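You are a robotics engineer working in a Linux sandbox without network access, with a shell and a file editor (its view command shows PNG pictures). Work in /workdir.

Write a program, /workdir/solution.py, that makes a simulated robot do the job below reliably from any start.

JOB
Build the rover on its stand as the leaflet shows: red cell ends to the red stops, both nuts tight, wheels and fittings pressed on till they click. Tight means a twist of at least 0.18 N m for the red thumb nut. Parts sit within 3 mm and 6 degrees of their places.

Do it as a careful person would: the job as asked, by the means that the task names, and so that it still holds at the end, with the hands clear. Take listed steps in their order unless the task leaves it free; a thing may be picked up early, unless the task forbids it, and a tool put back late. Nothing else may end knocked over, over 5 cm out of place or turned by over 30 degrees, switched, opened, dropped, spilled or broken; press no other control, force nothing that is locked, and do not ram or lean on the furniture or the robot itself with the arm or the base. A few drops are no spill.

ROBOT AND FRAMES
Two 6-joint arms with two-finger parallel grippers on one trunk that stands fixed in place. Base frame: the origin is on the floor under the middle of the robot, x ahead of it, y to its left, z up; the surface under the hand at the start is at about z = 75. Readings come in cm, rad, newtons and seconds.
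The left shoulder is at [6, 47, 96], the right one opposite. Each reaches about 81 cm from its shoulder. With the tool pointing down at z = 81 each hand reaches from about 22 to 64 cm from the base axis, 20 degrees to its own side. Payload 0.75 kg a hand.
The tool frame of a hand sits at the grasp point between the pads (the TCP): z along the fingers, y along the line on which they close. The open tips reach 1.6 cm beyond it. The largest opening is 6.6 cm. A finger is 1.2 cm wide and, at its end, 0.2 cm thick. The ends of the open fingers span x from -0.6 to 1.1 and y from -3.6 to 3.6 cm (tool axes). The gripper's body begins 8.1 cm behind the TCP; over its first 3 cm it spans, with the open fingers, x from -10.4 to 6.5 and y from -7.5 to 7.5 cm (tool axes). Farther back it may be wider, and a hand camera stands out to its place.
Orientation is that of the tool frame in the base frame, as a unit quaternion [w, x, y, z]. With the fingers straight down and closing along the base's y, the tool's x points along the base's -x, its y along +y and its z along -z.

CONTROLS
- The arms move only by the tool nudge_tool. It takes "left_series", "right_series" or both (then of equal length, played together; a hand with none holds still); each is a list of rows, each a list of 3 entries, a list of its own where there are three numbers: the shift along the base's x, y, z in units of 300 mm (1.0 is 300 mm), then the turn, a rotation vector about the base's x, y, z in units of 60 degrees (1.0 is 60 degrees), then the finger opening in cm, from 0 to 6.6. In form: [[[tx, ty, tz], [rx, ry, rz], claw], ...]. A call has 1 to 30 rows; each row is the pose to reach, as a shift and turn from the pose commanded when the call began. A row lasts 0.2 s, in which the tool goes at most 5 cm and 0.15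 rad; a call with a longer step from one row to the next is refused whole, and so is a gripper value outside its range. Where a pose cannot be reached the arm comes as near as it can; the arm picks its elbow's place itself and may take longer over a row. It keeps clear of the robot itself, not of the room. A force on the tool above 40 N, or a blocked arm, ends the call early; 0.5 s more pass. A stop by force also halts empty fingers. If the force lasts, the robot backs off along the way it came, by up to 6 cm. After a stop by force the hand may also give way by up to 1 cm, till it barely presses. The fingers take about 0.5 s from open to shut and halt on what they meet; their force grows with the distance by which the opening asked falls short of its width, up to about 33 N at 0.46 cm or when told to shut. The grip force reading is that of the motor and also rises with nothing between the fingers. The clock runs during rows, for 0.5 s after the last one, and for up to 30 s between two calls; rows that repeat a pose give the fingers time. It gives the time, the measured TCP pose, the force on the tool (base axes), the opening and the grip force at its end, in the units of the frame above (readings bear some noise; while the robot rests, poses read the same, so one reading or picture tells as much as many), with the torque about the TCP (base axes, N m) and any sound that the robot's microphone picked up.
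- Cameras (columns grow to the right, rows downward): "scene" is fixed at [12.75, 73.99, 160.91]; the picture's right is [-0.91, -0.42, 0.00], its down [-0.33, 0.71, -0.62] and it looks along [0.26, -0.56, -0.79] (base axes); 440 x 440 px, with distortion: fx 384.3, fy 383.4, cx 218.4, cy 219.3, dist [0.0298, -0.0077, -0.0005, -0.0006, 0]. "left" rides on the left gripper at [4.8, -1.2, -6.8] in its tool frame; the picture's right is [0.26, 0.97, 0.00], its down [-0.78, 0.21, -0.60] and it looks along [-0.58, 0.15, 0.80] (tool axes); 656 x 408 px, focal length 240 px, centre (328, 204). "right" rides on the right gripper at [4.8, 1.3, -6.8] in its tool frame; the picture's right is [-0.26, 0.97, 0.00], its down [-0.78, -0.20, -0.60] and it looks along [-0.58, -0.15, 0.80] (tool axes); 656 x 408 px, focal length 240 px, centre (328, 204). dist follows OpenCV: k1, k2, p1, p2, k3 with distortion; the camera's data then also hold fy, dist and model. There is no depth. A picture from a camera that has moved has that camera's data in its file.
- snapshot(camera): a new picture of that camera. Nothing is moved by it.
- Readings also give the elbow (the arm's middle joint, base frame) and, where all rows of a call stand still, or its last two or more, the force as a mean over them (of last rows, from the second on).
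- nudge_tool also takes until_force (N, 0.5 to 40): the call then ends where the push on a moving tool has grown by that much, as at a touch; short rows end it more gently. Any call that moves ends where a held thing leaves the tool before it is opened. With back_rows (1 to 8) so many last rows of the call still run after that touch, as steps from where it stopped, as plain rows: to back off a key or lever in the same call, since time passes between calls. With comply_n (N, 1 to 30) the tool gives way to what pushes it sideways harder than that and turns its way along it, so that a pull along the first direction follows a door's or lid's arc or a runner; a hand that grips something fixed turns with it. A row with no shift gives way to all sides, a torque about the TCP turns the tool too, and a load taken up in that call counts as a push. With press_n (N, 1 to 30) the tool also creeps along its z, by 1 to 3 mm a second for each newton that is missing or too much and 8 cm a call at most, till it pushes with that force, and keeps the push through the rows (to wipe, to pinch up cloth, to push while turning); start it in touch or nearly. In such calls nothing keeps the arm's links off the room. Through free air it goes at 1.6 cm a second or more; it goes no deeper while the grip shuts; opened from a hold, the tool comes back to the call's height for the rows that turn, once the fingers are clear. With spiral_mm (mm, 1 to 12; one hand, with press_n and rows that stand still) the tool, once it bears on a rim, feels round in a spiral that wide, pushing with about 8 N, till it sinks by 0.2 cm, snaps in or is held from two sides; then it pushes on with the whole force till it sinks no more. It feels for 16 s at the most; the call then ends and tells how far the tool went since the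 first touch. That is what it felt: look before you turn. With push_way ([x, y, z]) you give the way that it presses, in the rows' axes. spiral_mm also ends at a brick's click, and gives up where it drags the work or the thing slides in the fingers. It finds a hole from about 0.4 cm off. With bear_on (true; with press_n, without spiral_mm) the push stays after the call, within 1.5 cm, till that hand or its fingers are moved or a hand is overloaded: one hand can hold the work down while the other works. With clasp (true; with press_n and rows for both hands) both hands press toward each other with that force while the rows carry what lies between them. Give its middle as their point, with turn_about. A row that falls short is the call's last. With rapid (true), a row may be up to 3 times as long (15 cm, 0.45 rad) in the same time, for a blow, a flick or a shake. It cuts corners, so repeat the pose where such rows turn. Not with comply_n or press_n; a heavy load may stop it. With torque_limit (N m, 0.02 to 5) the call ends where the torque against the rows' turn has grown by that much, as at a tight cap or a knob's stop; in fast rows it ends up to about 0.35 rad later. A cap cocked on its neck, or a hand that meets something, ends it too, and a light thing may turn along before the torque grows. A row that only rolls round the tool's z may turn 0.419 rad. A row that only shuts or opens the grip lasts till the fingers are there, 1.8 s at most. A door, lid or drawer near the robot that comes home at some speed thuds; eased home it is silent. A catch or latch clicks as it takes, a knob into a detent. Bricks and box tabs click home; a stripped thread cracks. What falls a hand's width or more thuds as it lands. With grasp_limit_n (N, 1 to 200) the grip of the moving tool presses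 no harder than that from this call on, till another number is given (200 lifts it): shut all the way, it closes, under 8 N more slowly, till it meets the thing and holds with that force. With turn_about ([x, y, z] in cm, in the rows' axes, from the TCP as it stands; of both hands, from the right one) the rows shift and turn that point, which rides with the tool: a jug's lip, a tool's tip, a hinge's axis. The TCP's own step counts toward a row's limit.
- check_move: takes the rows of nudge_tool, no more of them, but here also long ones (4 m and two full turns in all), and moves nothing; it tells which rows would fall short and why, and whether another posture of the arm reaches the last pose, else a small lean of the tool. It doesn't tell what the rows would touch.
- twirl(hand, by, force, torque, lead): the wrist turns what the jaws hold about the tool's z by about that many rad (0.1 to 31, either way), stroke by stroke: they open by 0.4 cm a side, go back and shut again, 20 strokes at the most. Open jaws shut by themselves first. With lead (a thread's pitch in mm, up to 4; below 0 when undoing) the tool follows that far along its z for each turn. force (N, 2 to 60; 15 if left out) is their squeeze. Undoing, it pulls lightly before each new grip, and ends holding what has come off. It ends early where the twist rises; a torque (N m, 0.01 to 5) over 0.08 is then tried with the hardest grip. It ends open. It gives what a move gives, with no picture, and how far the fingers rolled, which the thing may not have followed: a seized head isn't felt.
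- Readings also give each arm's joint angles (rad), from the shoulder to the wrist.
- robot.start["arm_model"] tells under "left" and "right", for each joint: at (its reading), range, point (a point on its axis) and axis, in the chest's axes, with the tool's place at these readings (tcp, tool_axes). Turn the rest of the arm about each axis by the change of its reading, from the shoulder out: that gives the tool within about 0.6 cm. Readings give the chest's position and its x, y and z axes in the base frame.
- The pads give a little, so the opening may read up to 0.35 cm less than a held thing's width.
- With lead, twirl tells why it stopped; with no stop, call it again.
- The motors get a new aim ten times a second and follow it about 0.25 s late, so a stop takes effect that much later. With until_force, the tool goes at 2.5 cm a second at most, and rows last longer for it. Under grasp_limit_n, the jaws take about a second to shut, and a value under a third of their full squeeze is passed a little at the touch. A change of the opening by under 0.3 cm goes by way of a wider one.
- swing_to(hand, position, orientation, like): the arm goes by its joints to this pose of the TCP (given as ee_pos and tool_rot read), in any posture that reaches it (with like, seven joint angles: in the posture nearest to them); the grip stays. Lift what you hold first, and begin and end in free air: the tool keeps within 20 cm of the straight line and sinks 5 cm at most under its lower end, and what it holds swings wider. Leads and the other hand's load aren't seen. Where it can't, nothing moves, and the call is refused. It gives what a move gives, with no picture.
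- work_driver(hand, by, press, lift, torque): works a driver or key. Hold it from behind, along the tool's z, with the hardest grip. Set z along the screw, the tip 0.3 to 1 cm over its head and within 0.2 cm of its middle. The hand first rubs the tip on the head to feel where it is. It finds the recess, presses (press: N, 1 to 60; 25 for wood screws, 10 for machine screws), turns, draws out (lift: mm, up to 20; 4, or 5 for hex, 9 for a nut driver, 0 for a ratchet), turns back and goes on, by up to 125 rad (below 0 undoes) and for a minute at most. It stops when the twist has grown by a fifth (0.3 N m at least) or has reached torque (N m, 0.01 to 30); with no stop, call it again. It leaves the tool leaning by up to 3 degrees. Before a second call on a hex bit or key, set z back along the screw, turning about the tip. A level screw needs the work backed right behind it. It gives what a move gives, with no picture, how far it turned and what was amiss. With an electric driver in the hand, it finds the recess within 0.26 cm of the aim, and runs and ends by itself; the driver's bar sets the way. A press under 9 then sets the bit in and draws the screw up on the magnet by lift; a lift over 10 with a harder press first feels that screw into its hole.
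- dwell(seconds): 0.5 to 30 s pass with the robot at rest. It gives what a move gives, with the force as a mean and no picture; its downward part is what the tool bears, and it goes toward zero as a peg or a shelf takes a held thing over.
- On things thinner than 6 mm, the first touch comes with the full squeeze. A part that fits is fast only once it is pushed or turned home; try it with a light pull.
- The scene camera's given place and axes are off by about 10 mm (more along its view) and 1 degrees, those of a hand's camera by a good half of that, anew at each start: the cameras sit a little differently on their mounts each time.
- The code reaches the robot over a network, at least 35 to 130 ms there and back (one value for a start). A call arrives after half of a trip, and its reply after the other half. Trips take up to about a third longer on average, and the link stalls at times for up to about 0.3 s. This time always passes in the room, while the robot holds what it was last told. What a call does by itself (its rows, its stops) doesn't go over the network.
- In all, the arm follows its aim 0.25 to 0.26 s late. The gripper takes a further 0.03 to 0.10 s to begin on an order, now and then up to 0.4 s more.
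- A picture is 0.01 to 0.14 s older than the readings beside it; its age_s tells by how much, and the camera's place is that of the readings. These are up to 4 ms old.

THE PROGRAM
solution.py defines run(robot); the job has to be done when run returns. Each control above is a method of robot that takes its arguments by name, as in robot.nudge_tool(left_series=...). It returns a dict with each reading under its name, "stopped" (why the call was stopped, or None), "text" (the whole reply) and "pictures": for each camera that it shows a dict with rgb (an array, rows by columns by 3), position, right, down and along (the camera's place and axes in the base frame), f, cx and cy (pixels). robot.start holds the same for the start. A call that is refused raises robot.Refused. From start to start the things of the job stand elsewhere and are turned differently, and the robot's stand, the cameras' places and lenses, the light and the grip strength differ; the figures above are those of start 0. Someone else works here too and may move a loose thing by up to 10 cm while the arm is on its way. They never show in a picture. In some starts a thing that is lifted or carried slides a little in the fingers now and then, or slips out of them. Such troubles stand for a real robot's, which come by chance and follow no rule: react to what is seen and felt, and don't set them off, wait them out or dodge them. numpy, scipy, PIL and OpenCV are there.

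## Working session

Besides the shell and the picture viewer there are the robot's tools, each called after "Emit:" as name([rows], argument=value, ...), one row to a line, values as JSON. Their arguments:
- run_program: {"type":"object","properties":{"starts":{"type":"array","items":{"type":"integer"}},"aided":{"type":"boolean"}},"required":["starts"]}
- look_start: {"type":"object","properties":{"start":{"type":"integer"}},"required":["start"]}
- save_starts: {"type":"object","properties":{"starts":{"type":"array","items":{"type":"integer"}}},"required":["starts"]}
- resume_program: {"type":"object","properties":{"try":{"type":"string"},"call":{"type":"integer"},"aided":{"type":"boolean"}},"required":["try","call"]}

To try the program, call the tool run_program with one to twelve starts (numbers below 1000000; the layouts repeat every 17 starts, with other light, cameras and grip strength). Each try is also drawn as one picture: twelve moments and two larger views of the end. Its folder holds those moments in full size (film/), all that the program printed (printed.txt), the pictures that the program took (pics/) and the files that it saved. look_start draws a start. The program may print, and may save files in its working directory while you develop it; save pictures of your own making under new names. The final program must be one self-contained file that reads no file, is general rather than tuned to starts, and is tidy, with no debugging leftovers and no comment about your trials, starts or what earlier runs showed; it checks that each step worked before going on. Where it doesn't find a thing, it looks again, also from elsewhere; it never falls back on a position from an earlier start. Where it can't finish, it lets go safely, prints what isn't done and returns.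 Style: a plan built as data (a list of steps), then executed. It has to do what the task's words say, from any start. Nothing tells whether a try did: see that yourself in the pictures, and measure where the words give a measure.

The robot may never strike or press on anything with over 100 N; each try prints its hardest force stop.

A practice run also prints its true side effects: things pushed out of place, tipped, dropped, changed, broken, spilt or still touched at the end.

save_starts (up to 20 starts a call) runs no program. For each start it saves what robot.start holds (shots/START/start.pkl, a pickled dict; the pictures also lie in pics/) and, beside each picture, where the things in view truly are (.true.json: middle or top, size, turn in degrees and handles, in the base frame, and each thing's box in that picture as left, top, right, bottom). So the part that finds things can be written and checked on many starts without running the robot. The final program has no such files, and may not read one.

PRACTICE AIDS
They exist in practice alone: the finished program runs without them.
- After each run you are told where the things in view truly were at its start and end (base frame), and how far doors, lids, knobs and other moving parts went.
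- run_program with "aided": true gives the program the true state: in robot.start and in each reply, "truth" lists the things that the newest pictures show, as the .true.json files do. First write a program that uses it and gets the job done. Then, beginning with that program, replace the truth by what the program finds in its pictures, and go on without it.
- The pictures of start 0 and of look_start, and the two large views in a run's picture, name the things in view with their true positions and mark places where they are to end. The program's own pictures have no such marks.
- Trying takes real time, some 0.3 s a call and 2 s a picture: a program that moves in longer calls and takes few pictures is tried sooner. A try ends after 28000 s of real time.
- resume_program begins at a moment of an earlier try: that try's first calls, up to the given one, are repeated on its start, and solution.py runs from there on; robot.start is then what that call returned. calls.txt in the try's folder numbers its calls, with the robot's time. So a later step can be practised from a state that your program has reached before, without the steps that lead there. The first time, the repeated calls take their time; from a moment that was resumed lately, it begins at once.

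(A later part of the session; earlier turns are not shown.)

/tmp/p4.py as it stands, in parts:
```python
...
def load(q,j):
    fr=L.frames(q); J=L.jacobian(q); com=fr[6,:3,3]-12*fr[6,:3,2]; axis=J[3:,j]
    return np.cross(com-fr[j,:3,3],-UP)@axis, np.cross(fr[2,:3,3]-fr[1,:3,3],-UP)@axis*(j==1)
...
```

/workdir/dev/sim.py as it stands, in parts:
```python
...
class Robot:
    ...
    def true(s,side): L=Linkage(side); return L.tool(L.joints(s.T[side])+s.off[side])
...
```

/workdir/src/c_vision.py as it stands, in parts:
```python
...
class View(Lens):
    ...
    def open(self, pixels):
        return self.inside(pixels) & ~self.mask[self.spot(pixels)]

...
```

```bash
cd /workdir; cat src/i_plan.py; cat dev/hooks.py
```

```text
# ---------------------------------------------------------------- building

class Seat:
    """A step of the leaflet: a kind of part, what it sits on and where, how deep and which way it goes in, and how it holds."""

    def __init__(self, name, kind, base, where, depth, hold, way=-Z):
        self.name, self.kind, self.base, self.where = name, kind, base, where
        self.depth, self.hold, self.way = depth, hold, way
        self.point = kind.pivot if kind in (MOTOR, CELL) else np.zeros(3)


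def across(x, y, z, side):
    """A pose whose z axis points to one side of the rover."""
    return shift(x, y, z) @ rot_x(-side * PI / 2)


CORNERS = {"front left": (1, 1), "front right": (1, -1), "rear left": (-1, 1), "rear right": (-1, -1)}
PLAN = [
    Seat("chassis", CHASSIS, STAND, np.eye(4), 0.9, "lies"),
    *[Seat(f"{name} motor", MOTOR, CHASSIS, across(6.2 * a, 0.36 * b, 1.64, b), 1.7, "lies") for name, (a, b) in CORNERS.items()],
    Seat("front cell", CELL, CHASSIS, across(2, -3.25, 1.31, 1), 1.5, "lies"),
    Seat("rear cell", CELL, CHASSIS, across(-2, 3.25, 1.31, -1), 1.5, "lies"),
    Seat("bumper", BUMPER, CHASSIS, shift(10.5, 0, 0.4), 1.1, "snaps"),
    Seat("deck", DECK, CHASSIS, shift(z=3.0), 1.0, "lies"),
    Seat("left nut", NUT, DECK, shift(0, 4.7, 0.3), 0.75, "screws"),
    Seat("right nut", NUT, DECK, shift(0, -4.7, 0.3), 0.75, "screws"),
    Seat("sensor", SENSOR, DECK, shift(8.22, 0, 0.47), 0.72, "snaps"),
    Seat("board", BOARD, DECK, shift(-5.41, 0, 0.44), 0.7, "snaps"),
    Seat("antenna", ANTENNA, DECK, shift(-8.22, 4.5, 0.5), 1.0, "snaps"),
    Seat("scanner", LIDAR, DECK, shift(2.4, 0, 1.86), 0.95, "snaps"),
    *[Seat(f"{name} wheel", WHEEL, CHASSIS, across(6.2 * a, 5.85 * b, 1.64, b), 1.25, "snaps", -b * Y)
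      for name, (a, b) in CORNERS.items()],
]

# Where to try next, across the way in, when a part stands on the rim of its seat.
PECKS = [(0, 0), (0, 0), (0.12, 0), (-0.12, 0), (0, 0.12), (0, -0.12), (0.14, 0.14), (-0.14, -0.14), (0.14, -0.14), (-0.14, 0.14)]


THREAD, PITCH, TIGHT = 0.5, 0.085, 0.18


def surplus(twists):
    """The latest twists read while turning a nut, less those with which it ran free."""
    return np.array(twists[-15:]) - min(np.median(twists[:12] or [0]), 0.09)


def tight(twists):
    return (surplus(twists) > 1.1 * TIGHT).sum() >= 3


class Builder(Workshop):
    """Fits the parts."""

    def goal(self, seat):
        base = self.world.of(seat.base)[0].pose
        return base @ seat.where, base[:3, :3] @ seat.way

    def goal_costs(self, seat, thing):
        """Costs and tool poses, for each arm and grip, of putting a thing on its seat."""
        where, way = self.goal(seat)
        if seat.hold != "screws":
            return self.costs(seat.kind, where, thing, (seat.depth + 0.7) * way)
        arcs = [(grip, *self.arc(arm, where, thing, grip)) for arm in self.arms.values() for grip in GRIPS[seat.kind]]
        return (np.array([grip.cost + 5 / sweep if sweep > 0.8 else np.inf for grip, _, sweep in arcs]),
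                [where @ rot_z(first) @ grip.tool for grip, first, _ in arcs])

    def choose(self, seat):
        loose = [thing for thing in self.world.of(seat.kind) if not thing.fitted]
        if not loose:
            raise Trouble(f"no {seat.kind.name} was found")
        return min(loose, key=lambda thing: norm(thing.middle - self.arms["left"].linkage.shoulder))

    def fetch(self, seat, thing):
        """Gets a thing into a hand that can fit it, setting it down and taking it anew where need be."""
        for _ in range(8):
            arm, grip, tool, relay = self.route(thing, self.goal_costs(seat, thing)[0])
            if self.take(thing, arm, grip, tool):
                if relay is None:
                    return arm
                self.set_down(arm, relay)
        raise Trouble(f"the {seat.kind.name} couldn't be taken")

    def misfit(self, seat, thing):
        """How far a thing is short of its seat, how far beside it, and by what angle it is turned."""
        where, way = self.goal(seat)
        where = nearest_spin(where, thing.pose) if seat.kind.round else where
        offset = carry(where, seat.point) - carry(thing.pose, seat.point)
        return offset @ way, norm(offset - way * (offset @ way)), norm(step_between(where, thing.pose)[3:])

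    def short_of(self, arm, seat, distance, peck=(0, 0)):
        """The tool's pose at which the held thing is some distance short of its seat."""
        where, way = self.goal(seat)
        first = self.world.of(seat.base)[0].pose[:3, 0]
        return pose(peck[0] * first + peck[1] * np.cross(way, first) - distance * way) @ self.hand_for(arm, where, arm.pose)

    def approach(self, arm, seat):
        """Carries the held thing to near its seat; tells if the load hides the rover from there."""
        base = self.world.of(seat.base)[0]
        where, way = self.goal(seat)
        k = list(self.arms.values()).index(arm) * len(GRIPS[seat.kind]) + GRIPS[seat.kind].index(arm.grip)
        cost, tool = (entries[k] for entries in self.goal_costs(seat, arm.held))
        if np.isinf(cost):
            raise Trouble("the hand has no room at the seat")
        hidden = self.peek(arm, pose(-(seat.depth + 0.7) * way) @ tool, base)
        where, way = self.goal(seat)
        self.travel(arm, self.within_reach(arm, pose(2.2 * UP - (seat.depth + 0.7) * way) @ self.hand_for(arm, where, tool)))
        if not self.check_hold(arm, base)[1] and not hidden:
            raise Trouble(f"the {seat.base.name} isn't seen")
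        arm.line(self.short_of(arm, seat, seat.depth + 0.7), stride=0.8)
        self.check_hold(arm, base)

    def enter(self, arm, seat, peck, end):
        """Leads the held thing into its seat by short steps, till some distance is left; tells if it went in."""
        thing, base, way = arm.held, self.world.of(seat.base)[0], self.goal(seat)[1]
        arm.line(self.short_of(arm, seat, seat.depth + 0.3, peck), stride=0.6)
        self.check_hold(arm, base)
        arm.settle(self.short_of(arm, seat, seat.depth + 0.25, peck), 0.05, way, carry(thing.local, seat.point))
        count = int(np.ceil((seat.depth - end) / 0.5))
        for left in np.linspace(seat.depth, end, count + 1)[1:]:
            arm.bear(self.short_of(arm, seat, left, peck))
            self.check_hold(arm, base)
            short, _, angle = self.misfit(seat, thing)
            if "snap" not in arm.heard and (short > left + 0.27 or angle > 4 * DEG):
                arm.line(pose((short - seat.depth - 0.5) * way) @ arm.pose, stride=0.5)
                self.check_hold(arm, base)
                return False
        return True

    def press_home(self, arm, seat):
        """Presses harder by small steps till the part clicks."""
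        home, way = self.short_of(arm, seat, 0), self.goal(seat)[1]
        for beyond in np.arange(0.1, 1.6, 0.12):
            if "snap" in arm.heard or arm.miss(home) @ way < -0.35:
                break
            arm.bear(pose(beyond * way) @ home)
        return "snap" in arm.heard

    def arc(self, arm, where, nut, grip):
        """The longest clockwise turn that a grip can give a nut at some pose: its first angle and its sweep."""
        obstacles, pitch = self.obstacles(where[:3, 3], nut), 6 * DEG
        obstacles = obstacles[np.linalg.norm(obstacles - where[:3, 3], axis=1) < 25]
        tools = np.array([where @ rot_z(-k * pitch) @ grip.tool for k in range(60)])
        joints = arm.tool.joints_for(tools)
        good = np.isfinite(strain(joints)) & (np.abs(joints - np.roll(joints, 1, 0)).max(1) < 0.4)
        good &= [ok and np.isfinite(crowding(*clearance(tool, grip.opening, obstacles))) for tool, ok in zip(tools, good)]
        runs = [np.argmin(np.r_[np.roll(good, -k), False]) for k in range(60)]
        return -np.argmax(runs) * pitch, max(max(runs) - 1, 0) * pitch

    def roll(self, arm, axis, hold, first, last, push=None):
        """Turns the hand about the z axis of a pose, from one angle to another."""
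        angles = np.linspace(first, last, int(abs(last - first) / 0.13) + 2)[1:]
        stopped = arm.follow(arm.postures([axis @ rot_z(angle) @ hold for angle in angles]), push and [-push * UP] * len(angles))
        if stopped and not (push and "left the tool" in stopped and arm.gap > 2):
            raise Trouble(f"the {arm.side} arm stopped: {stopped}")

    def screw(self, arm, seat, nut):
        """Runs a nut down its stud stroke by stroke; tells if the twist, less the arm's own friction, came up to tight."""
        deck, twists, height = self.world.of(seat.base)[0], [], THREAD
        hold = inv(nearest_spin(nut.local, inv(arm.grip.tool)))
        angle = heading(inv(self.goal(seat)[0]) @ arm.pose @ inv(hold))
        while True:
            first, sweep = self.arc(arm, self.goal(seat)[0], nut, arm.grip)
            angle = first - sweep / 2 + wrap(angle - first + sweep / 2)
            if arm.held is None:
                axis, hold = self.goal(seat)[0] @ shift(z=height), arm.grip.tool
                self.roll(arm, axis, hold, angle, first)
                arm.settle(axis @ rot_z(first) @ hold, 0.12)
                arm.jaws(0)
                angle = first
            end = first - sweep
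            while angle > end + 0.02 and not tight(twists):
                step = min(angle - end, 0.1 if (surplus(twists)[-4:] > 0.09).any() else 0.8)
                height = max(0, height - PITCH * step / (2 * PI))
                self.roll(arm, self.goal(seat)[0] @ shift(z=height), hold, angle, angle - step, 1.5)
                angle -= step
                twists.append(arm.torque[2])
            arm.jaws(arm.grip.opening)
            if arm.held is not None:
                nut.attach(deck, spread(0.1, 2))
                arm.held = None
            nut.reset(deck, seat.where @ shift(z=height), spread((0.05, 0.05, 0.12), 1))
            view = self.look(arm, deck)[0]
            if not self.world.observe(arm, view, nut, least=0.35):
                raise Trouble("the nut isn't on its stud")
            if tight(twists) or len(twists) > 110:
                return tight(twists)

    def mount(self, seat):
        thing, base = self.choose(seat), self.world.of(seat.base)[0]
        arm = self.fetch(seat, thing)
        self.approach(arm, seat)
        arm.heard = ""
        if not any(self.enter(arm, seat, peck, THREAD - 0.15 if seat.hold == "screws" else 0.1) for peck in PECKS):
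            raise Trouble(f"the {seat.name} doesn't go in")
        if seat.hold == "screws":
            self.screw(arm, seat, thing)
            arm.line(self.within_reach(arm, arm.pose @ shift(z=-4.5)))
        else:
            if seat.hold == "snaps":
                self.press_home(arm, seat)
            else:
                arm.bear(self.short_of(arm, seat, -0.1))
            arm.relax()
            self.let_go(arm, base)
        self.look(arm, base, thing)
        where = self.goal(seat)[0]
        short, aside, angle = self.misfit(seat, thing)
        if abs(short) < 0.22 and aside < 0.25 and angle < 4 * DEG:
            thing.confine(nearest_spin(where, thing.pose) if seat.kind.round else where, spread((0.06, 0.06, 0.03), 0.5))
        thing.fitted = True


# ================= development hooks =================
import pickle, sys, os, time, traceback, base64, zlib
np.set_printoptions(precision=2, suppress=True, linewidth=200)
DEV = dict(calls=0, log=open('log.txt', 'w'), pics=[], t0=time.time(), time=0)
def say(*a):
    print('[%d %.0fs]' % (DEV['calls'], DEV['time']), *a, file=DEV['log'], flush=True)
class Spy:
    def __init__(s, r): s.r = r; s.start = r.start; s.Refused = r.Refused
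    def __getattr__(s, k):
        def call(**kw):
            out = getattr(s.r, k)(**kw); DEV['calls'] += 1; DEV['time'] = out.get('time_s', DEV['time']); DEV['reply'] = out
            extra = [l for l in out['text'].splitlines() if not l.startswith(('time_s', 'left_', 'right_', 'chest', 'left joints allow', 'right joints allow', 'Picture', 'picture'))][:4] if k != 'snapshot' or out.get('heard') else []
            if out.get('stopped') or extra: say('   !', k, out.get('stopped'), extra)
            with open('replies.pkl', 'ab') as f: pickle.dump((DEV['calls'], k, kw, {a: b for a, b in out.items() if a != 'pictures'}), f)
            return out
        return call
def wrap_method(cls, name, after):
    old = getattr(cls, name)
    def new(self, *a, **k):
        out = old(self, *a, **k); after(self, out, *a, **k); return out
    setattr(cls, name, new)
_obs = World.observe
def observe(self, eye, view, thing, *a, **k):
    before = inv(eye.pose) @ thing.pose; self.last = None; out = _obs(self, eye, view, thing, *a, **k)
    if self.last is not None:
        d = step_between(before, inv(eye.pose) @ thing.pose); f, q, share = self.last
        DEV['pics'].append((DEV['calls'], thing.kind.name, out, inv(view.camera) @ f.pose, eye.side))
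        if not DEV.get('quiet'): say('  see', thing.kind.name, out, 'q%.2f sh%.2f n%d' % (q, share, f.count), 'd', d[:3], (d[3:] / DEG).round(1))
    return out
World.observe = observe
def _snap(self, view):
    with open('views.pkl', 'ab') as f: pickle.dump((DEV['calls'], self.side, cv2.imencode('.png', view.rgb.clip(0, 255).astype(np.uint8))[1], view.camera, self.pose, self.gap), f)
wrap_method(Arm, 'snapshot', _snap)
wrap_method(Arm, 'jaws', lambda s, o, *a, **k: say('  jaws', s.side, a, 'gap', s.gap))
def _settle(s, o, target, tol, along=None, point=TIP): say('  settled', s.miss(target, point), (step_between(s.pose, target)[3:] / DEG).round(1), 'F', s.force)
wrap_method(Arm, 'settle', _settle)
wrap_method(Workshop, 'route', lambda s, o, t, g: say('route', t.kind.name, t.middle, o[0].side, 'grip', GRIPS[t.kind].index(o[1]), 'lean %.0f' % np.degrees(np.arccos(-o[2][2, 2])), 'relay', None if o[3] is None else o[3][:3, 3]))
wrap_method(Workshop, 'relocate', lambda s, o, a, v, t: say('relocate', t.kind.name, o, t.middle))
class Pickler(pickle.Pickler):
    def persistent_id(s, o):
        if isinstance(o, Kind): return ('kind', o.name)
        if isinstance(o, Grip): return ('grip', [(k.name, G.index(o)) for k, G in GRIPS.items() if o in G][0])
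        if isinstance(o, (Spy, View)): return ('robot' if isinstance(o, Spy) else 'none', 0)
        if isinstance(o, type) and globals().get(o.__name__) is o and o.__module__ == Kind.__module__: return ('class', o.__name__)
class Unpickler(pickle.Unpickler):
    def persistent_load(s, p):
        kinds = {k.name: k for k in globals().values() if isinstance(k, Kind)}
        return {'kind': lambda: kinds[p[1]], 'grip': lambda: GRIPS[kinds[p[1][0]]][p[1][1]], 'robot': lambda: DEV.get('robot'), 'none': lambda: None, 'class': lambda: globals()[p[1]]}[p[0]]()
def save_state(b, tag=''):
    b.world.last = None
    with open('state_%d.pkl' % DEV['calls'], 'wb') as f: Pickler(f).dump(b)
    say('STATE', tag)
def begin(robot):
    DEV['robot'] = Spy(robot)
    if RESUME is None: return Builder(DEV['robot'])
    import io
    DEV['calls'] = RESUME[0]
    b = Unpickler(io.BytesIO(zlib.decompress(base64.b64decode(RESUME[1])))).load()
    return b
def finish():
    pickle.dump(DEV['pics'], open('fits.pkl', 'wb')); say('END real %.0fs' % (time.time() - DEV['t0']))
def things(b):
    say('things', '; '.join('%s %.1f %s' % (t.kind.name, t.credit, t.middle.round(1)) for t in b.world.things))
def rel(b, seat, thing):
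    where, way = b.goal(seat); now = nearest_spin(thing.pose, where) if thing.kind.round else thing.pose
    base = b.world.of(seat.base)[0].pose; d = step_between(inv(base) @ where, inv(base) @ now)
    return 'off seat %s %s' % (base[:3, :3].T @ (thing.middle - carry(where, thing.kind.middle)), (d[3:] / DEG).round(1))
def _bear(s, o, target, *a, **k): say('  bore', s.miss(target), (step_between(s.pose, target)[3:] / DEG).round(1), 'F', s.force, 'gap', s.gap)
wrap_method(Arm, 'bear', _bear)
wrap_method(Builder, 'misfit', lambda s, o, seat, thing: say('  misfit %.2f %.2f %.1f' % (o[0], o[1], o[2] / DEG), rel(s, seat, thing)))
wrap_method(Builder, 'enter', lambda s, o, arm, seat, peck, end: say('enter', peck, o))
wrap_method(Builder, 'roll', lambda s, o, arm, axis, hold, a, b, push=None: say('  roll %.0f twist %.2f' % ((b - a) / DEG, arm.torque[2]), (inv(axis) @ arm.pose @ inv(hold))[:3, 3]))
wrap_method(Builder, 'screw', lambda s, o, *a: say('screw', o))
wrap_method(Builder, 'press_home', lambda s, o, *a: say('press_home', o))
```

```bash
cd /workdir; grep -v "settled\|see .* True\|jaws\|roll" runs/026_start2/log.txt | cut -c1-220 | head -220
```

```text
[592 1000s] STATE board
[592 1000s] route board [34.82  6.92 76.04] left grip 2 lean 15 relay None
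[627 1040s]   bore [-0.08  0.04 -0.24] [ 0.   0.4 -0.1] F [-0.8  1.2  3. ] gap 4.68
[628 1040s]   misfit 0.66 0.14 0.5 off seat [-0.1   0.1   0.66] [-0.1  0.5  0.1]
[629 1042s]   bore [-0.1   0.04 -0.52] [ 0.2  0.2 -0. ] F [-4.5  2.4  6.3] gap 4.68
[630 1042s]   misfit 0.63 0.12 0.4 off seat [-0.09  0.07  0.63] [0.3 0.3 0.1]
[632 1043s] enter (0, 0) False
[639 1050s]   bore [-0.18  0.12 -0.31] [ 0.5  0.4 -0.3] F [0.6 0.4 2.8] gap 4.68
[640 1050s]   misfit 0.72 0.25 0.8 off seat [-0.19  0.15  0.72] [0.4 0.6 0.3]
[642 1052s] enter (0, 0) False
[645 1054s]   bore [-0.09  0.01 -0.21] [ 0.2  0.4 -0.2] F [0.5 0.6 0.7] gap 4.68
[646 1054s]   misfit 0.62 0.07 0.5 off seat [0.04 0.06 0.62] [0.  0.5 0.1]
[647 1056s]   bore [-0.08 -0.07 -0.11] [ 0.3  0.1 -0.2] F [-2.9  1.5  2.4] gap 4.68
[648 1056s]   misfit 0.23 0.03 0.3 off seat [ 0.03 -0.02  0.23] [0.1 0.1 0.2]
[648 1056s] enter (0.12, 0) True
[649 1057s]   bore [-0.1   0.01 -0.31] [0.1 0.1 0. ] F [-7.4  3.9  3. ] gap 4.68
[650 1058s]   bore [-0.11  0.02 -0.41] [-0.   0.1 -0. ] F [-2.3  2.5  5.5] gap 4.68
[651 1060s]    ! nudge_tool None ['heard: snap']
[651 1060s]   bore [-0.12  0.02 -0.45] [-0.   0.1  0. ] F [-2.7  2.7  8. ] gap 4.68
[651 1060s] press_home True
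[655 1063s]   misfit 0.14 0.06 1.2 off seat [-0.05  0.    0.14] [ 1.2  0.  -0.1]
[655 1063s] DONE board off seat [-0.03  0.01  0.02] [ 0.4 -0.  -0. ]
[655 1063s] STATE antenna
[655 1063s] route antenna [ 35.04 -21.18  79.31] right grip 15 lean 55 relay [47.01 -0.63 75.97]
[672 1098s] route antenna [42.68 -0.49 76.24] left grip 15 lean 35 relay None
[702 1141s]   bore [-0.02  0.   -0.38] [0.2 0.2 0. ] F [-2.4  1.8  4.5] gap 1.11
[703 1141s]   misfit 0.85 0.10 0.9 off seat [-0.08 -0.08  0.85] [0.9 0.2 0. ]
[705 1143s] enter (0, 0) False
[713 1151s]   bore [ 0.01  0.04 -0.35] [ 0.1  0.2 -0. ] F [-4.3  2.6  3.4] gap 1.11
[714 1151s]   misfit 0.86 0.05 0.2 off seat [-0.04 -0.01  0.86] [0.1 0.2 0. ]
[716 1152s] enter (0, 0) False
[722 1158s]   bore [-0.09  0.07 -0.38] [0.3 0.5 0.1] F [-2.   0.7  0.6] gap 1.11
[723 1158s]   misfit 0.88 0.05 0.5 off seat [-0.01 -0.02  0.88] [0.  0.5 0. ]
[725 1159s] enter (0.12, 0) False
[728 1162s]   bore [-0.01  0.14 -0.36] [0.  0.3 0.1] F [-5.8  2.7  2.4] gap 1.11
[729 1162s]   misfit 0.87 0.23 0.4 off seat [-0.2   0.03  0.87] [ 0.4  0.3 -0. ]
[731 1164s] enter (-0.12, 0) False
[741 1174s]   bore [-0.03  0.03 -0.29] [0.1 0.5 0.2] F [-4.   2.8  3.1] gap 1.11
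[742 1174s]   misfit 0.78 0.19 0.6 off seat [-0.08 -0.2   0.78] [0.5 0.3 0. ]
[743 1175s]   bore [-0.04  0.01 -0.66] [ 0.5  0.  -0. ] F [-7.1  3.7  6.1] gap 1.11
[744 1175s]   misfit 0.68 0.18 0.6 off seat [-0.09 -0.2   0.68] [ 0.6 -0.  -0. ]
[746 1177s] enter (0, 0.12) False
[752 1182s]   bore [ 0.03  0.03 -0.37] [ 0.1 -0.1  0. ] F [-5.7  1.2  4. ] gap 1.11
[753 1182s]   misfit 0.87 0.10 0.4 off seat [-0.07  0.05  0.87] [ 0.3 -0.1 -0. ]
[755 1184s] enter (0, -0.12) False
[761 1190s]   bore [-0.09 -0.08 -0.12] [-0.   0.2 -0. ] F [-2.7  1.1  2.2] gap 1.11
[762 1190s]   misfit 0.62 0.27 0.2 off seat [-0.01 -0.28  0.62] [ 0.1  0.1 -0. ]
[763 1191s]   bore [-0.12 -0.08 -0.06] [ 0.2 -0.1 -0.2] F [-0.9  0.9  2.2] gap 1.11
[764 1191s]   misfit 0.06 0.36 0.1 off seat [-0.04 -0.36  0.06] [-0.1 -0.1  0. ]
[764 1191s] enter (0.14, 0.14) True
[765 1193s]    ! nudge_tool None ['heard: snap']
[765 1193s]   bore [ 0.03 -0.22 -0.14] [ 0.  -0.1  0.1] F [-7.9  4.9  3.2] gap 1.11
[765 1193s] press_home True
[769 1196s]   misfit 0.02 0.20 3.1 off seat [0.03 0.04 0.02] [-3.1  0.4  0. ]
[769 1196s] DONE antenna off seat [ 0.02  0.04 -0.  ] [-0.7  0.1 -0. ]
[769 1196s] STATE scanner
[769 1196s] route lidar [ 42.23 -26.83  76.98] right grip 2 lean 14 relay [42.56 -0.63 75.4 ]
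[786 1230s] route lidar [42.8  -0.42 77.64] left grip 2 lean 15 relay None
[806 1266s]   bore [0.   0.08 0.06] [-0.2  0.   0.3] F [ 0.3 -0.9  0.9] gap 4.63
[807 1266s]   misfit 0.50 0.07 0.3 off seat [0.03 0.07 0.5 ] [-0.1  0.2  0. ]
[808 1268s]    ! nudge_tool None ['heard: snap']
[808 1268s]   bore [-0.03  0.06 -0.1 ] [ 0.2 -0.   0.2] F [-3.   2.3  2.9] gap 4.63
[809 1268s]   misfit 0.23 0.06 0.3 off seat [-0.01  0.04  0.23] [0.2 0.2 0. ]
[809 1268s] enter (0, 0) True
[809 1268s] press_home True
[813 1271s]   misfit 0.25 0.03 0.9 off seat [0.   0.01 0.25] [ 0.1 -0.9 -0. ]
[813 1271s] DONE scanner off seat [0.   0.01 0.25] [ 0.1 -0.9 -0. ]
[813 1271s] STATE front left wheel
[813 1271s] route wheel [55.25  1.01 78.32] left grip 5 lean 37 relay None
[827 1289s]   see chassis False q0.44 sh0.58 n169 d [0. 0. 0.] [0. 0. 0.]
[827 1289s] Traceback (most recent call last):
  File "solution.py", line 2072, in run
    b.mount(seat); say('DONE', seat.name, rel(b, seat, thing))
    ~~~~~~~^^^^^^
  File "solution.py", line 1965, in mount
    self.approach(arm, seat)
    ~~~~~~~~~~~~~^^^^^^^^^^^
  File "solution.py", line 1882, in approach
    raise Trouble(f"the {seat.base.name} isn't seen")
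<run_path>.Trouble: the chassis isn't seen

[827 1289s] END real 690s
```

View /workdir/runs/026_start2/film.png

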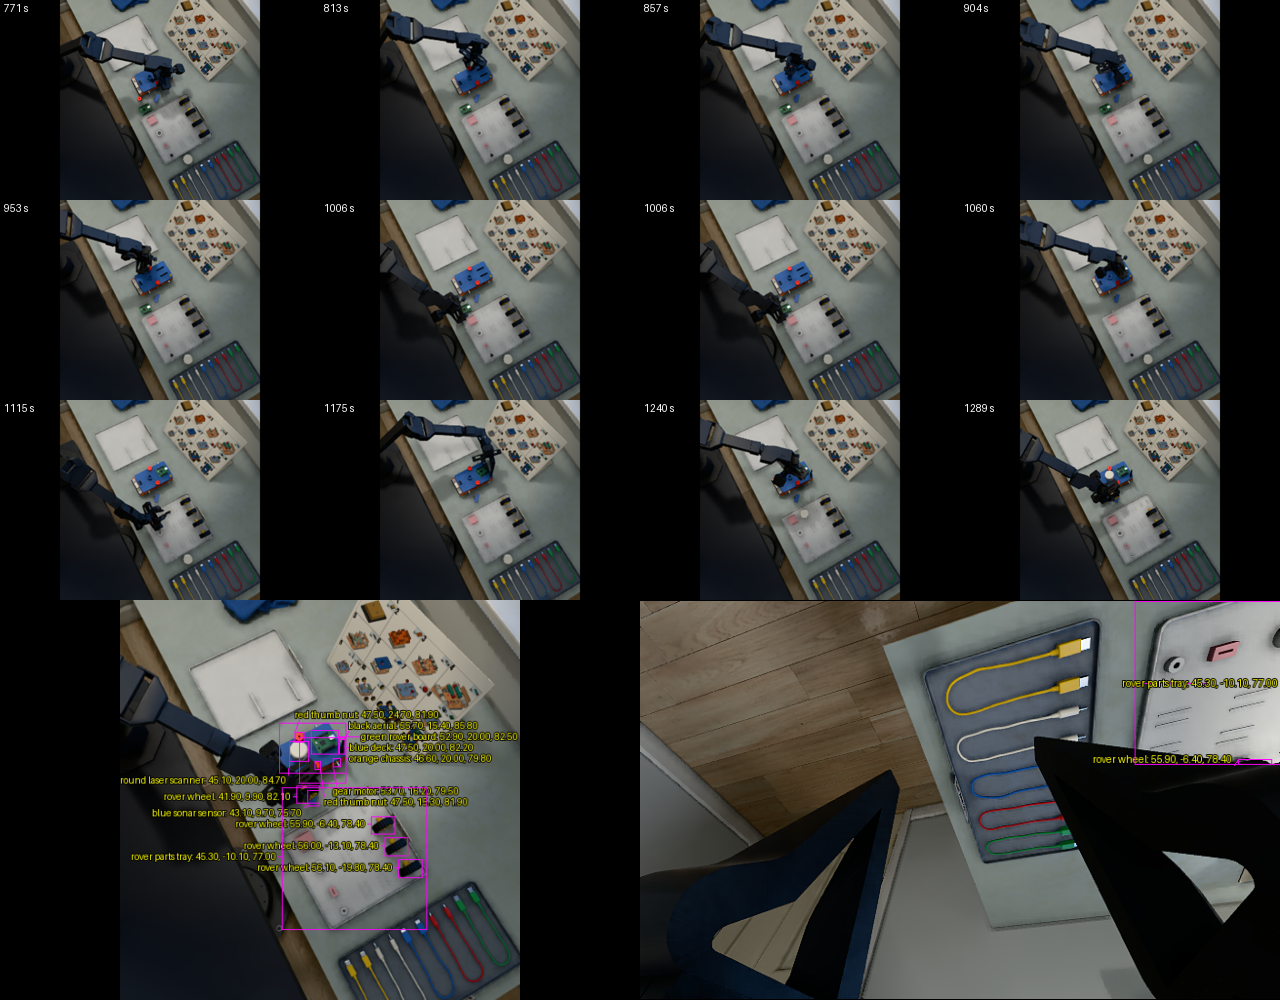

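```bash
cd /workdir; cat dev/show.py; cat dev/redo.py; tail -25 runs/026_start2/log.txt | cut -c1-200; python dev/show.py 026_start2 827:chassis 827 821 713 764 769
```

```text
# show.py run call [call...] : the pictures of those calls with the fits made in them
exec(open('/workdir/dev/tools.py').read())
def stream(p):
    with open(p,'rb') as f:
        while True:
            try: yield pickle.load(f)
            except EOFError: return
def getview(run,c,V={}):
    if run not in V: V[run]={v[0]:v for v in stream(f'/workdir/runs/{run}/views.pkl')}
    c=min(V[run],key=lambda k:abs(k-c)); _,side,png,cam,tool,gap=V[run][c]
    v=View(dict(rgb=cv2.imdecode(png,1),f=240.2,cx=328,cy=204),cam); v.blockers=placed(fingers(gap)+knuckles(gap),tool); v.tool=tool; v.call=c; v.gap=gap
    return v
KINDS={k.name:k for k in list(globals().values()) if isinstance(k,Kind)}
if __name__=='__main__':
    run=sys.argv[1]; F=pickle.load(open(f'/workdir/runs/{run}/fits.pkl','rb')); ims=[]
    for a in sys.argv[2:]:
        raw=a[-1]=='.'; a=a.strip('.'); c,_,only=a.partition(':'); v=getview(run,int(c))
        last={f[1]+str(np.round(f[3][:3,3]/2)):f for f in F if f[0]==v.call}
        S=[s for f in last.values() if only in f[1] for s in placed(KINDS[f[1]].solids,v.camera@f[3])]
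        O=[s for f in last.values() if only not in f[1] for s in placed(KINDS[f[1]].solids,v.camera@f[3])]
        ims.append(draw(v,S or [box((0,1),(0,1),(0,1),'red')],O,scale=520 if only else 0.8,crop=None if only else [0,0,656,408],text=str(v.call),raw=raw))
    montage(ims,2 if len(ims)<5 else 3)
# helpers: load a saved state, redo fits on recorded pictures
exec(open('/workdir/dev/show.py').read().split("if __name__")[0])
class Unp(pickle.Unpickler):
    def persistent_load(s,p): return {'kind':lambda:KINDS[p[1]],'grip':lambda:GRIPS[KINDS[p[1][0]]][p[1][1]],'robot':lambda:None,'none':lambda:None,'class':lambda:globals()[p[1]]}[p[0]]()
def state(run,c): return Unp(open(f'/workdir/runs/{run}/state_{c}.pkl','rb')).load()
def fits(run): return pickle.load(open(f'/workdir/runs/{run}/fits.pkl','rb'))
def fitted(run,c,name): v=getview(run,c); return [v.camera@f[3] for f in fits(run) if f[0]==v.call and f[1]==name][-1]
[813 1271s]   see deck True q0.83 sh0.86 n577 d [-0.03 -0.   -0.03] [0.1 0.1 0.1]
[813 1271s]   see lidar True q1.16 sh1.00 n163 d [-0.02  0.07 -0.04] [-0.7  0.5 -0.4]
[813 1271s]   misfit 0.25 0.03 0.9 off seat [0.   0.01 0.25] [ 0.1 -0.9 -0. ]
[813 1271s] DONE scanner off seat [0.   0.01 0.25] [ 0.1 -0.9 -0. ]
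[813 1271s] STATE front left wheel
[813 1271s] route wheel [55.25  1.01 78.32] left grip 5 lean 37 relay None
[815 1275s]   see wheel True q0.81 sh1.00 n64 d [ 0.31 -0.72  0.37] [ 2.5 -0.2  0.3]
[817 1277s]   see wheel True q1.10 sh1.00 n108 d [ 0.06 -0.22  0.14] [ 1.5 -0.1  0.4]
[821 1281s]   settled [0.07 0.01 0.01] [ 0.1 -0.3 -0. ] F [-4.   4.7  0.3]
[823 1284s]   settled [-0.03  0.14  0.02] [0.3 0.1 0. ] F [ 5.4 -5.  -2.1]
[824 1285s]   jaws left (0,) gap 5.85
[827 1289s]   see chassis False q0.44 sh0.58 n169 d [0. 0. 0.] [0. 0. 0.]
[827 1289s]   see wheel True q0.94 sh1.00 n167 d [ 0.1  -0.24 -0.02] [ 3.5 -0.3  0.3]
[827 1289s] Traceback (most recent call last):
  File "solution.py", line 2072, in run
    b.mount(seat); say('DONE', seat.name, rel(b, seat, thing))
    ~~~~~~~^^^^^^
  File "solution.py", line 1965, in mount
    self.approach(arm, seat)
    ~~~~~~~~~~~~~^^^^^^^^^^^
  File "solution.py", line 1882, in approach
    raise Trouble(f"the {seat.base.name} isn't seen")
<run_path>.Trouble: the chassis isn't seen

[827 1289s] END real 690s
```

View /workdir/v.png

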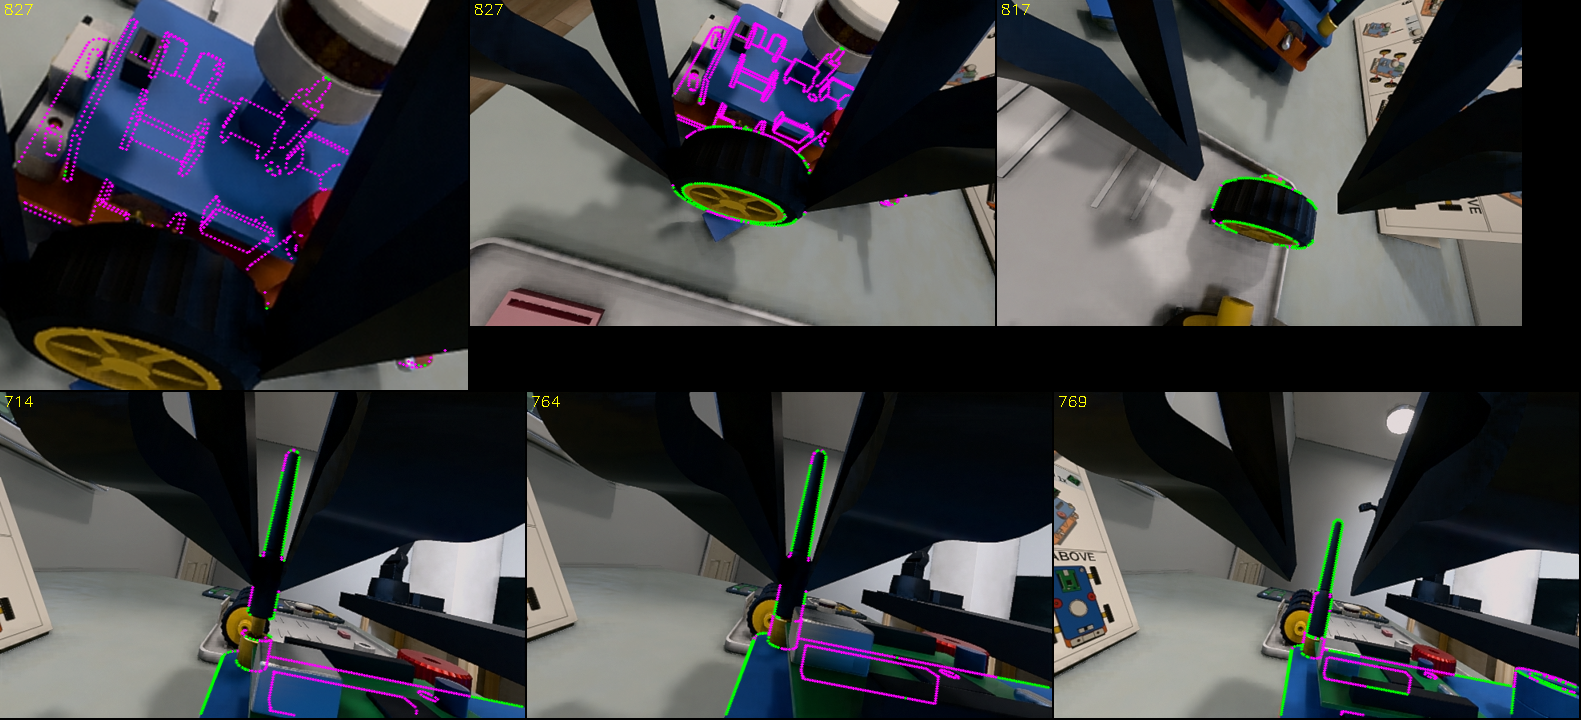

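```bash
cd /workdir; cat dev/feas.py; echo ------; cat dev/reh.py; echo -----; cat dev/tools.py | head -80; cat dev/m3.py dev/m4.py; python - <<'E'
import json,glob
for n in (0,5):
    names=set()
    for f in glob.glob(f'/workdir/shots/{n}/**/*.true.json',recursive=True):
        d=json.load(open(f)); 
        d=d if isinstance(d,list) else d.get('things',d)
        names|={t['name'] for t in d}
    print(n,names)
E
```

```text
exec(open('/workdir/dev/redo.py').read())
L=Linkage('left')
def rover(upto):
    P={CHASSIS:np.eye(4),STAND:np.eye(4)}; pts=[STAND.fine]
    for s in PLAN[:upto]:
        w=P[s.base]@s.where; P[s.kind]=w; pts.append(carry(w,s.kind.fine))
    s=PLAN[upto]; return np.concatenate(pts),P[s.base]@s.where
def options(i):
    s=PLAN[i]; pts,w=rover(i); k=s.kind; out=[]
    if k is WHEEL: G=grips((0,0,2.3),Y,X,5.88,0.35,range(-60,61,6))
    if k is MOTOR: G=[g for z in (2.0,2.6) for g in grips((0,0,z),Y,X,2.44,0.35,range(-48,49,8),0.4)]
    if k not in (WHEEL,MOTOR): G=GRIPS[k]
    for g in G:
        for a in (range(0,360,6) if k.round else [0]):
            t=w@rot_z(a*DEG)@g.tool
            if t[2,2]>-0.2: continue
            b=pose(-(s.depth+0.6)*s.way)@t; f,h=headroom(shift(z=77.75)@t,g.opening)
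            if f<0.1 or h<0.4: continue
            c=np.minimum(clearance(t,g.opening,pts),clearance(b,g.opening,pts))
            if c[0]>0.05 and c[1]>0: out.append((min(c[1],h),t,b))
    return np.array([o[0] for o in out]),np.array([o[1] for o in out]),np.array([o[2] for o in out])
def best(O,r,front):
    W=pose(L.shoulder*[1,1,0]+77.75*UP)@rot_z(-0.6)@shift(r)@rot_z(front*DEG); ok=np.ones(len(O[0]),bool)
    for T in O[1:]:
        q=L.joints(W@T); ok&=(q[:,2]-CRANK>0.25)&(np.minimum(q-LOWEST,HIGHEST-q).min(1)>0.1)&(q[:,4]>0.2)
    return O[0][ok].max(initial=-1)
if __name__=='__main__':
    OP={i:options(i) for i in (1,2,3,4,7,11,12,13,14,15,16,17,18)}; pickle.dump(OP,open('/tmp/op.pkl','wb'))
    for title,idx in (('wheels',(15,16,17,18)),('motors',(1,2,3,4)),('bumper',(7,)),('fittings',(12,13,14))):
        print(title,'   ',' '.join('%4d'%f for f in range(-180,180,15)))
        for r in (42,46,50,52,54,56,58): print('%9d '%r,' '.join('%4.1f'%min(best(OP[i],r,f) for i in idx) for f in range(-180,180,15)))
------
exec(open('/workdir/dev/redo.py').read())
class R0: 
    def __init__(s,n): s.start=loadstart(n)
def layout(n):
    b=Builder(R0(n))
    for name,where,credit in pickle.load(open(f'/workdir/dev/sv/sv{n}.pkl','rb'))[0]:
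        t=Thing(b.world.filter,KINDS[name]); t.local=where; t.credit=credit; b.world.things.append(t)
    for k in KIT:
        for t in sorted(b.world.of(k),key=lambda t:-t.credit)[k.count:]: b.world.things.remove(t)
    return b
if __name__=='__main__':
  for n in map(int,sys.argv[1:]):
    for flip in (0,PI):
        b=layout(n); st=b.world.of(STAND)[0]; st.local=st.local@rot_z(flip); out=[]
        bare={t:b.costs(t.kind,t.pose,t)[0].min() for t in b.world.things if t.kind is not STAND}
        for seat in PLAN:
            try: t=b.choose(seat)
            except Trouble: out.append(seat.name[:3]+' -'); continue
            g=b.goal_costs(seat,t)[0]; c=b.costs(t.kind,t.pose,t)[0]
            if g.min()>3 or c.min()>3: out.append('%s g%.1f p%.1f(%.1f)'%(seat.name,g.min(),c.min(),bare[t]))
            if seat.kind is SENSOR: out.append('S%.1f'%g.reshape(2,-1,2)[:,[6,8]].min())
            t.local=b.goal(seat)[0]; t.fitted=True
        away=st.middle-b.arms['left'].linkage.shoulder
        print(n,'r%.0f front%4.0f'%(norm(away[:2]),wrap(heading(st.pose)-np.arctan2(away[1],away[0]))/DEG),'; '.join(out))
-----
import sys,glob,pickle,json,os,time
for _f in sorted(glob.glob('/workdir/src/*.py')): exec(compile(open(_f).read(),_f,'exec'),globals())
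np.set_printoptions(precision=2,suppress=True,linewidth=170)
def campose(p): return pose(p['position'],Rotation.from_matrix(np.array([p['right'],p['down'],p['along']]).T).as_matrix())
def draw(view,solids,others=(),scale=2,crop=None,text='',raw=False,ev=True):
    im=np.clip(view.rgb,0,255).astype(np.uint8)[:,:,::-1]
    o=Outline(view,solids,others,spacing=3,most=1500)
    if crop is None:
        if o.count: lo=o.pixels.min(0)-14; hi=o.pixels.max(0)+14
        else: lo,hi=np.array([0,0]),np.array([656,408])
        crop=[int(max(0,lo[0])),int(max(0,lo[1])),int(min(656,hi[0])),int(min(408,hi[1]))]
    if scale>50: scale=min(scale/(crop[2]-crop[0]),0.75*scale/(crop[3]-crop[1]))
    im=cv2.resize(im[crop[1]:crop[3],crop[0]:crop[2]],None,fx=scale,fy=scale,interpolation=cv2.INTER_CUBIC)
    if not raw and o.count:
        s,e=o.evidence(3); good=match(s,e,np.zeros(o.count),1.)[2]
        for p,g in zip(o.pixels,good):
            q=((p-crop[:2]+0.5)*scale-0.5)*16
            cv2.circle(im,(int(q[0]),int(q[1])),14,(0,255,0) if g>0.3 else (255,0,255),-1,cv2.LINE_AA,4)
    im=im[::-1,::-1].copy(); cv2.putText(im,text,(3,14),0,0.5,(0,255,255),1)
    return im
def montage(ims,cols,out='/workdir/v.png'):
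    rows=[]
    for i in range(0,len(ims),cols):
        r=ims[i:i+cols]; h=max(a.shape[0] for a in r)
        rows.append(np.hstack([cv2.copyMakeBorder(a,0,h-a.shape[0]+2,0,2,0) for a in r]))
    w=max(r.shape[1] for r in rows)
    cv2.imwrite(out,np.vstack([cv2.copyMakeBorder(r,0,0,0,w-r.shape[1],0) for r in rows]))
def ortho(view,where,xs,ys,z,ppc=40,grid=True):
    X,Y=np.meshgrid(np.arange(xs[0],xs[1],1/ppc),np.arange(ys[1],ys[0],-1/ppc))
    px=view.project(carry(where,np.stack([X,Y,np.full_like(X,z)],-1))).astype(np.float32)
    im=np.clip(cv2.remap(view.rgb,px[...,0],px[...,1],cv2.INTER_CUBIC),0,255).astype(np.uint8)[:,:,::-1].copy()
    if grid:
        for x in range(int(np.ceil(xs[0])),int(xs[1])+1):
            for y in range(int(np.ceil(ys[0])),int(ys[1])+1):
                cv2.circle(im,(int(round((x-xs[0])*ppc)),int(round((ys[1]-y)*ppc))),2 if x==0 or y==0 else 1,(0,255,0),-1)
            cv2.putText(im,str(x),(int((x-xs[0])*ppc)-5,10),0,0.35,(0,255,255),1)
        for y in range(int(np.ceil(ys[0])),int(ys[1])+1): cv2.putText(im,str(y),(0,int((ys[1]-y)*ppc)+4),0,0.35,(0,255,255),1)
    return im
def q2T(p,q): return pose(p,Rotation.from_quat([q[1],q[2],q[3],q[0]]).as_matrix())
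def refine_dims(build,dims,obs,free=None,rounds=5,sig=0.15,reach=4,verbose=True,fixprior=None):
    """obs: list of dicts(view,pose,cov,[arg],[others],[group]); dims refined together with one pose per group."""
    names=list(free or dims); d0=dict(dims); dims=dict(dims)
    for it in range(rounds):
        n=len(names); groups={}
        for i,o in enumerate(obs): groups.setdefault(o.get('group',i),[]).append(o)
        H=np.diag([1/(sig[k] if isinstance(sig,dict) else sig)**2 for k in names]); b=H@np.array([d0[k]-dims[k] for k in names]); cache={}; store=[]; sc=[]
        for g in groups.values():
            A=np.zeros((n+6,n+6)); r=np.zeros(n+6)
            for o in g:
                key=o.get('arg')
                if key not in cache:
                    mk=(lambda d:build(d,key)) if key is not None else build
                    base=mk(dims); flat=lambda S:np.concatenate([s.corners for s in S]+[h.corners for s in S for h in s.holes])
                    c0=flat(base); cache[key]=(base,np.stack([(flat(mk({**dims,k:dims[k]+1e-3}))-c0)/1e-3 for k in names],-1) if names else np.zeros((len(c0),3,0)))
                base,D=cache[key]; body=placed(base,o['pose']); v=o['view']
                ol=Outline(v,body,o.get('others',()),most=900)
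                if ol.count<8: continue
                eye=v.camera[:3,3]; idx=[]; off=0
                for s,cut in [(s,False) for s in body]+[(h,True) for s in body for h in s.holes]:
                    f=s.planes[:,:3]@eye+s.planes[:,3]>0; a_,b_=f[s.edges[:,2]],f[s.edges[:,3]]
                    keep=s.sharp if cut else (s.sharp&(a_|b_))|(a_!=b_)
                    idx.append(s.edges[keep,:2]+off); off+=len(s.corners)
                idx=np.concatenate(idx)[ol.line]; C=np.concatenate([s.corners for s in body]+[h.corners for s in body for h in s.holes])
                t=(np.linalg.norm(ol.points-C[idx[:,0]],axis=1)/np.linalg.norm(C[idx[:,1]]-C[idx[:,0]],axis=1))[:,None,None]
                dP=D[idx[:,0]]*(1-t)+D[idx[:,1]]*t
                J=ol.slopes(o['pose'][:3,3]); Jd=np.einsum('ni,nik->nk',J[:,:3]@o['pose'][:3,:3],dP)
                s_,e_=ol.evidence(reach+3); wd=max(0.8,reach*0.6*0.65**it)
                sure,offs,bst=match(s_,e_,np.zeros(ol.count),wd); sc.append(match(s_,e_,np.zeros(ol.count),1.)[2]@ol.weight/ol.weight.sum())
                JJ=np.c_[Jd,J]; W=sure*ol.weight*0.3/0.5**2
                A+=(JJ*W[:,None]).T@JJ; r+=JJ.T@(W*offs)
            P=np.linalg.inv(g[0]['cov']); g[0].setdefault('pose0',g[0]['pose'])
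            A[n:,n:]+=P; r[n:]-=P@step_between(g[0]['pose0'],g[0]['pose'])
            K=np.linalg.inv(A[n:,n:]); H+=A[:n,:n]-A[:n,n:]@K@A[n:,:n]; b+=r[:n]-A[:n,n:]@K@r[n:]; store.append((g,K,A[n:,:n],r[n:]))
        x=np.linalg.solve(H,b) if n else np.zeros(0)
        for k,v in zip(names,x): dims[k]=dims[k]+v
        for g,K,B,r in store:
            new=moved(g[0]['pose'],K@(r-B@x))
            for o in g: o['pose']=new
    if verbose and n:
        sd=np.sqrt(np.diag(np.linalg.inv(H)))
exec(open('/workdir/dev/redo.py').read())
def gather(name,runs,lo=0,hi=1e9,cov=spread(.3,3)):
    obs=[]
    for run in runs:
        F=fits(run)
        for c in sorted({f[0] for f in F if f[1]==name and f[2] and lo<=f[0]<=hi}):
            v=getview(run,c); obs.append(dict(view=v,pose=fitted(run,c,name),cov=cov,c=c,others=[s for f in F if f[0]==c and f[1]!=name and f[2] for s in placed(KINDS[f[1]].solids,v.camera@f[3])]))
    return obs
if __name__=='__main__':
    D=dict(x0=-.8,x1=.9,W=4.8,H=1.36,hr=.32,hy=2.8,b0=-.63,b1=.81,bw=1.58,bh=2.7,sx=.95,sz=.75,sr=.45,sw=4.75,se=4.4,lz=2.15,ly=.8,lr=.42,lx=1.02)
    def build(d):
        holes=[rod((0,d['H']),d['hr'],"open",0,d['hy']*s) for s in SIGNS]
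        lamps=[rod((d['b1'],d['lx']),d['lr'],"yellow").at(shift(0,d['ly']*s,d['lz'])@LYING) for s in SIGNS]
        strip=lathe([(-d['sw'],.2),(-d['se'],d['sr']),(d['se'],d['sr']),(d['sw'],.2)],"black").at(shift(d['sx'],0,d['sz'])@rot_x(PI/2))
        return [slab((d['x0'],d['x1']),(-d['W'],d['W']),(0,d['H']),0.4,"white",holes),slab((d['b0'],d['b1']),(-d['bw'],d['bw']),(d['H'],d['bh']),0.15,"white"),strip,*lamps]
    obs=gather('bumper',['015_start2','016_start2','019_start2'])+gather('bumper',['014_start2'],0,22)
    sig={k:.15 for k in D}; sig['hy']=.005
    D=refine_dims(build,D,obs,sig=sig,rounds=7,reach=6)
    montage([draw(o['view'],placed(build(D),o['pose']),o['others'],scale=500) for o in obs[1:6:2]],3)
exec(open('/workdir/dev/m3.py').read().split("if __name__")[0])
D=dict(L=9.5,R=9.5,W=5.6,T=.3,hr=.34,h0=-7.62,h1=-3.22,hy0=1.73,hy1=2.31,hz=1.08,mx=2.4,mr=1.28,mz=2.84,mi=.85,md=1.64,s0=7.39,s1=8.81,sy=1.07,sz=1.2,ax=-8.27,ay=4.5,ar=.69,az=1.45,ai=.43)
def build(d):
    T=d['T']; holes=[rod((0,T),d['hr'],"open",0,4.7*s) for s in SIGNS]
    headers=[box((d['h0'],d['h1']),(d['hy0']*s,d['hy1']*s),(T,d['hz']),"black") for s in SIGNS]
    return [slab((-d['R'],d['L']),(-d['W'],d['W']),(0,T),1.0,"blue",holes),*headers,rod((T,d['mz']),d['mr'],"blue",d['mx'],0,[rod((d['md'],d['mz']),d['mi'],"open",d['mx'],0)]),
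      box((d['s0'],d['s1']),(-d['sy'],d['sy']),(T,d['sz']),"slate"),rod((T,d['az']),d['ar'],"yellow",d['ax'],d['ay'],[rod((T,d['az']),d['ai'],"open",d['ax'],d['ay'])])]
obs=gather('deck',['021_start2'])
print([o['c'] for o in obs])
sig={k:.12 for k in D}; sig['W']=.01; sig['T']=.02; sig['L']=sig['R']=.02
D=refine_dims(build,D,obs,sig=sig,rounds=7,reach=5)
ims=[]
for c,xs,ys,z in ((357,(6.5,10),(-2,2),1.2),(342,(0.5,4.5),(-2,2),2.84),(342,(-8.5,-2.5),(-3,3),1.08),(311,(6.5,10),(-2,2),1.2),(311,(-10,-6.5),(2.5,6),1.45),(335,(-10,-6.5),(2.5,6),1.45)):
    o=[o for o in obs if o['c']==c][0]; im=ortho(o['view'],o['pose'],xs,ys,z,ppc=int(340/(xs[1]-xs[0]))); ims.append((255*(im/255.)**0.55).astype(np.uint8))
montage(ims,3)
0 {'blue deck', 'orange chassis', 'build stand', 'teal cell', 'rover wheel', 'white bumper', 'gear motor', 'red thumb nut'}
5 {'blue deck', 'orange chassis', 'build stand', 'teal cell', 'rover wheel', 'white bumper', 'gear motor', 'red thumb nut'}
```

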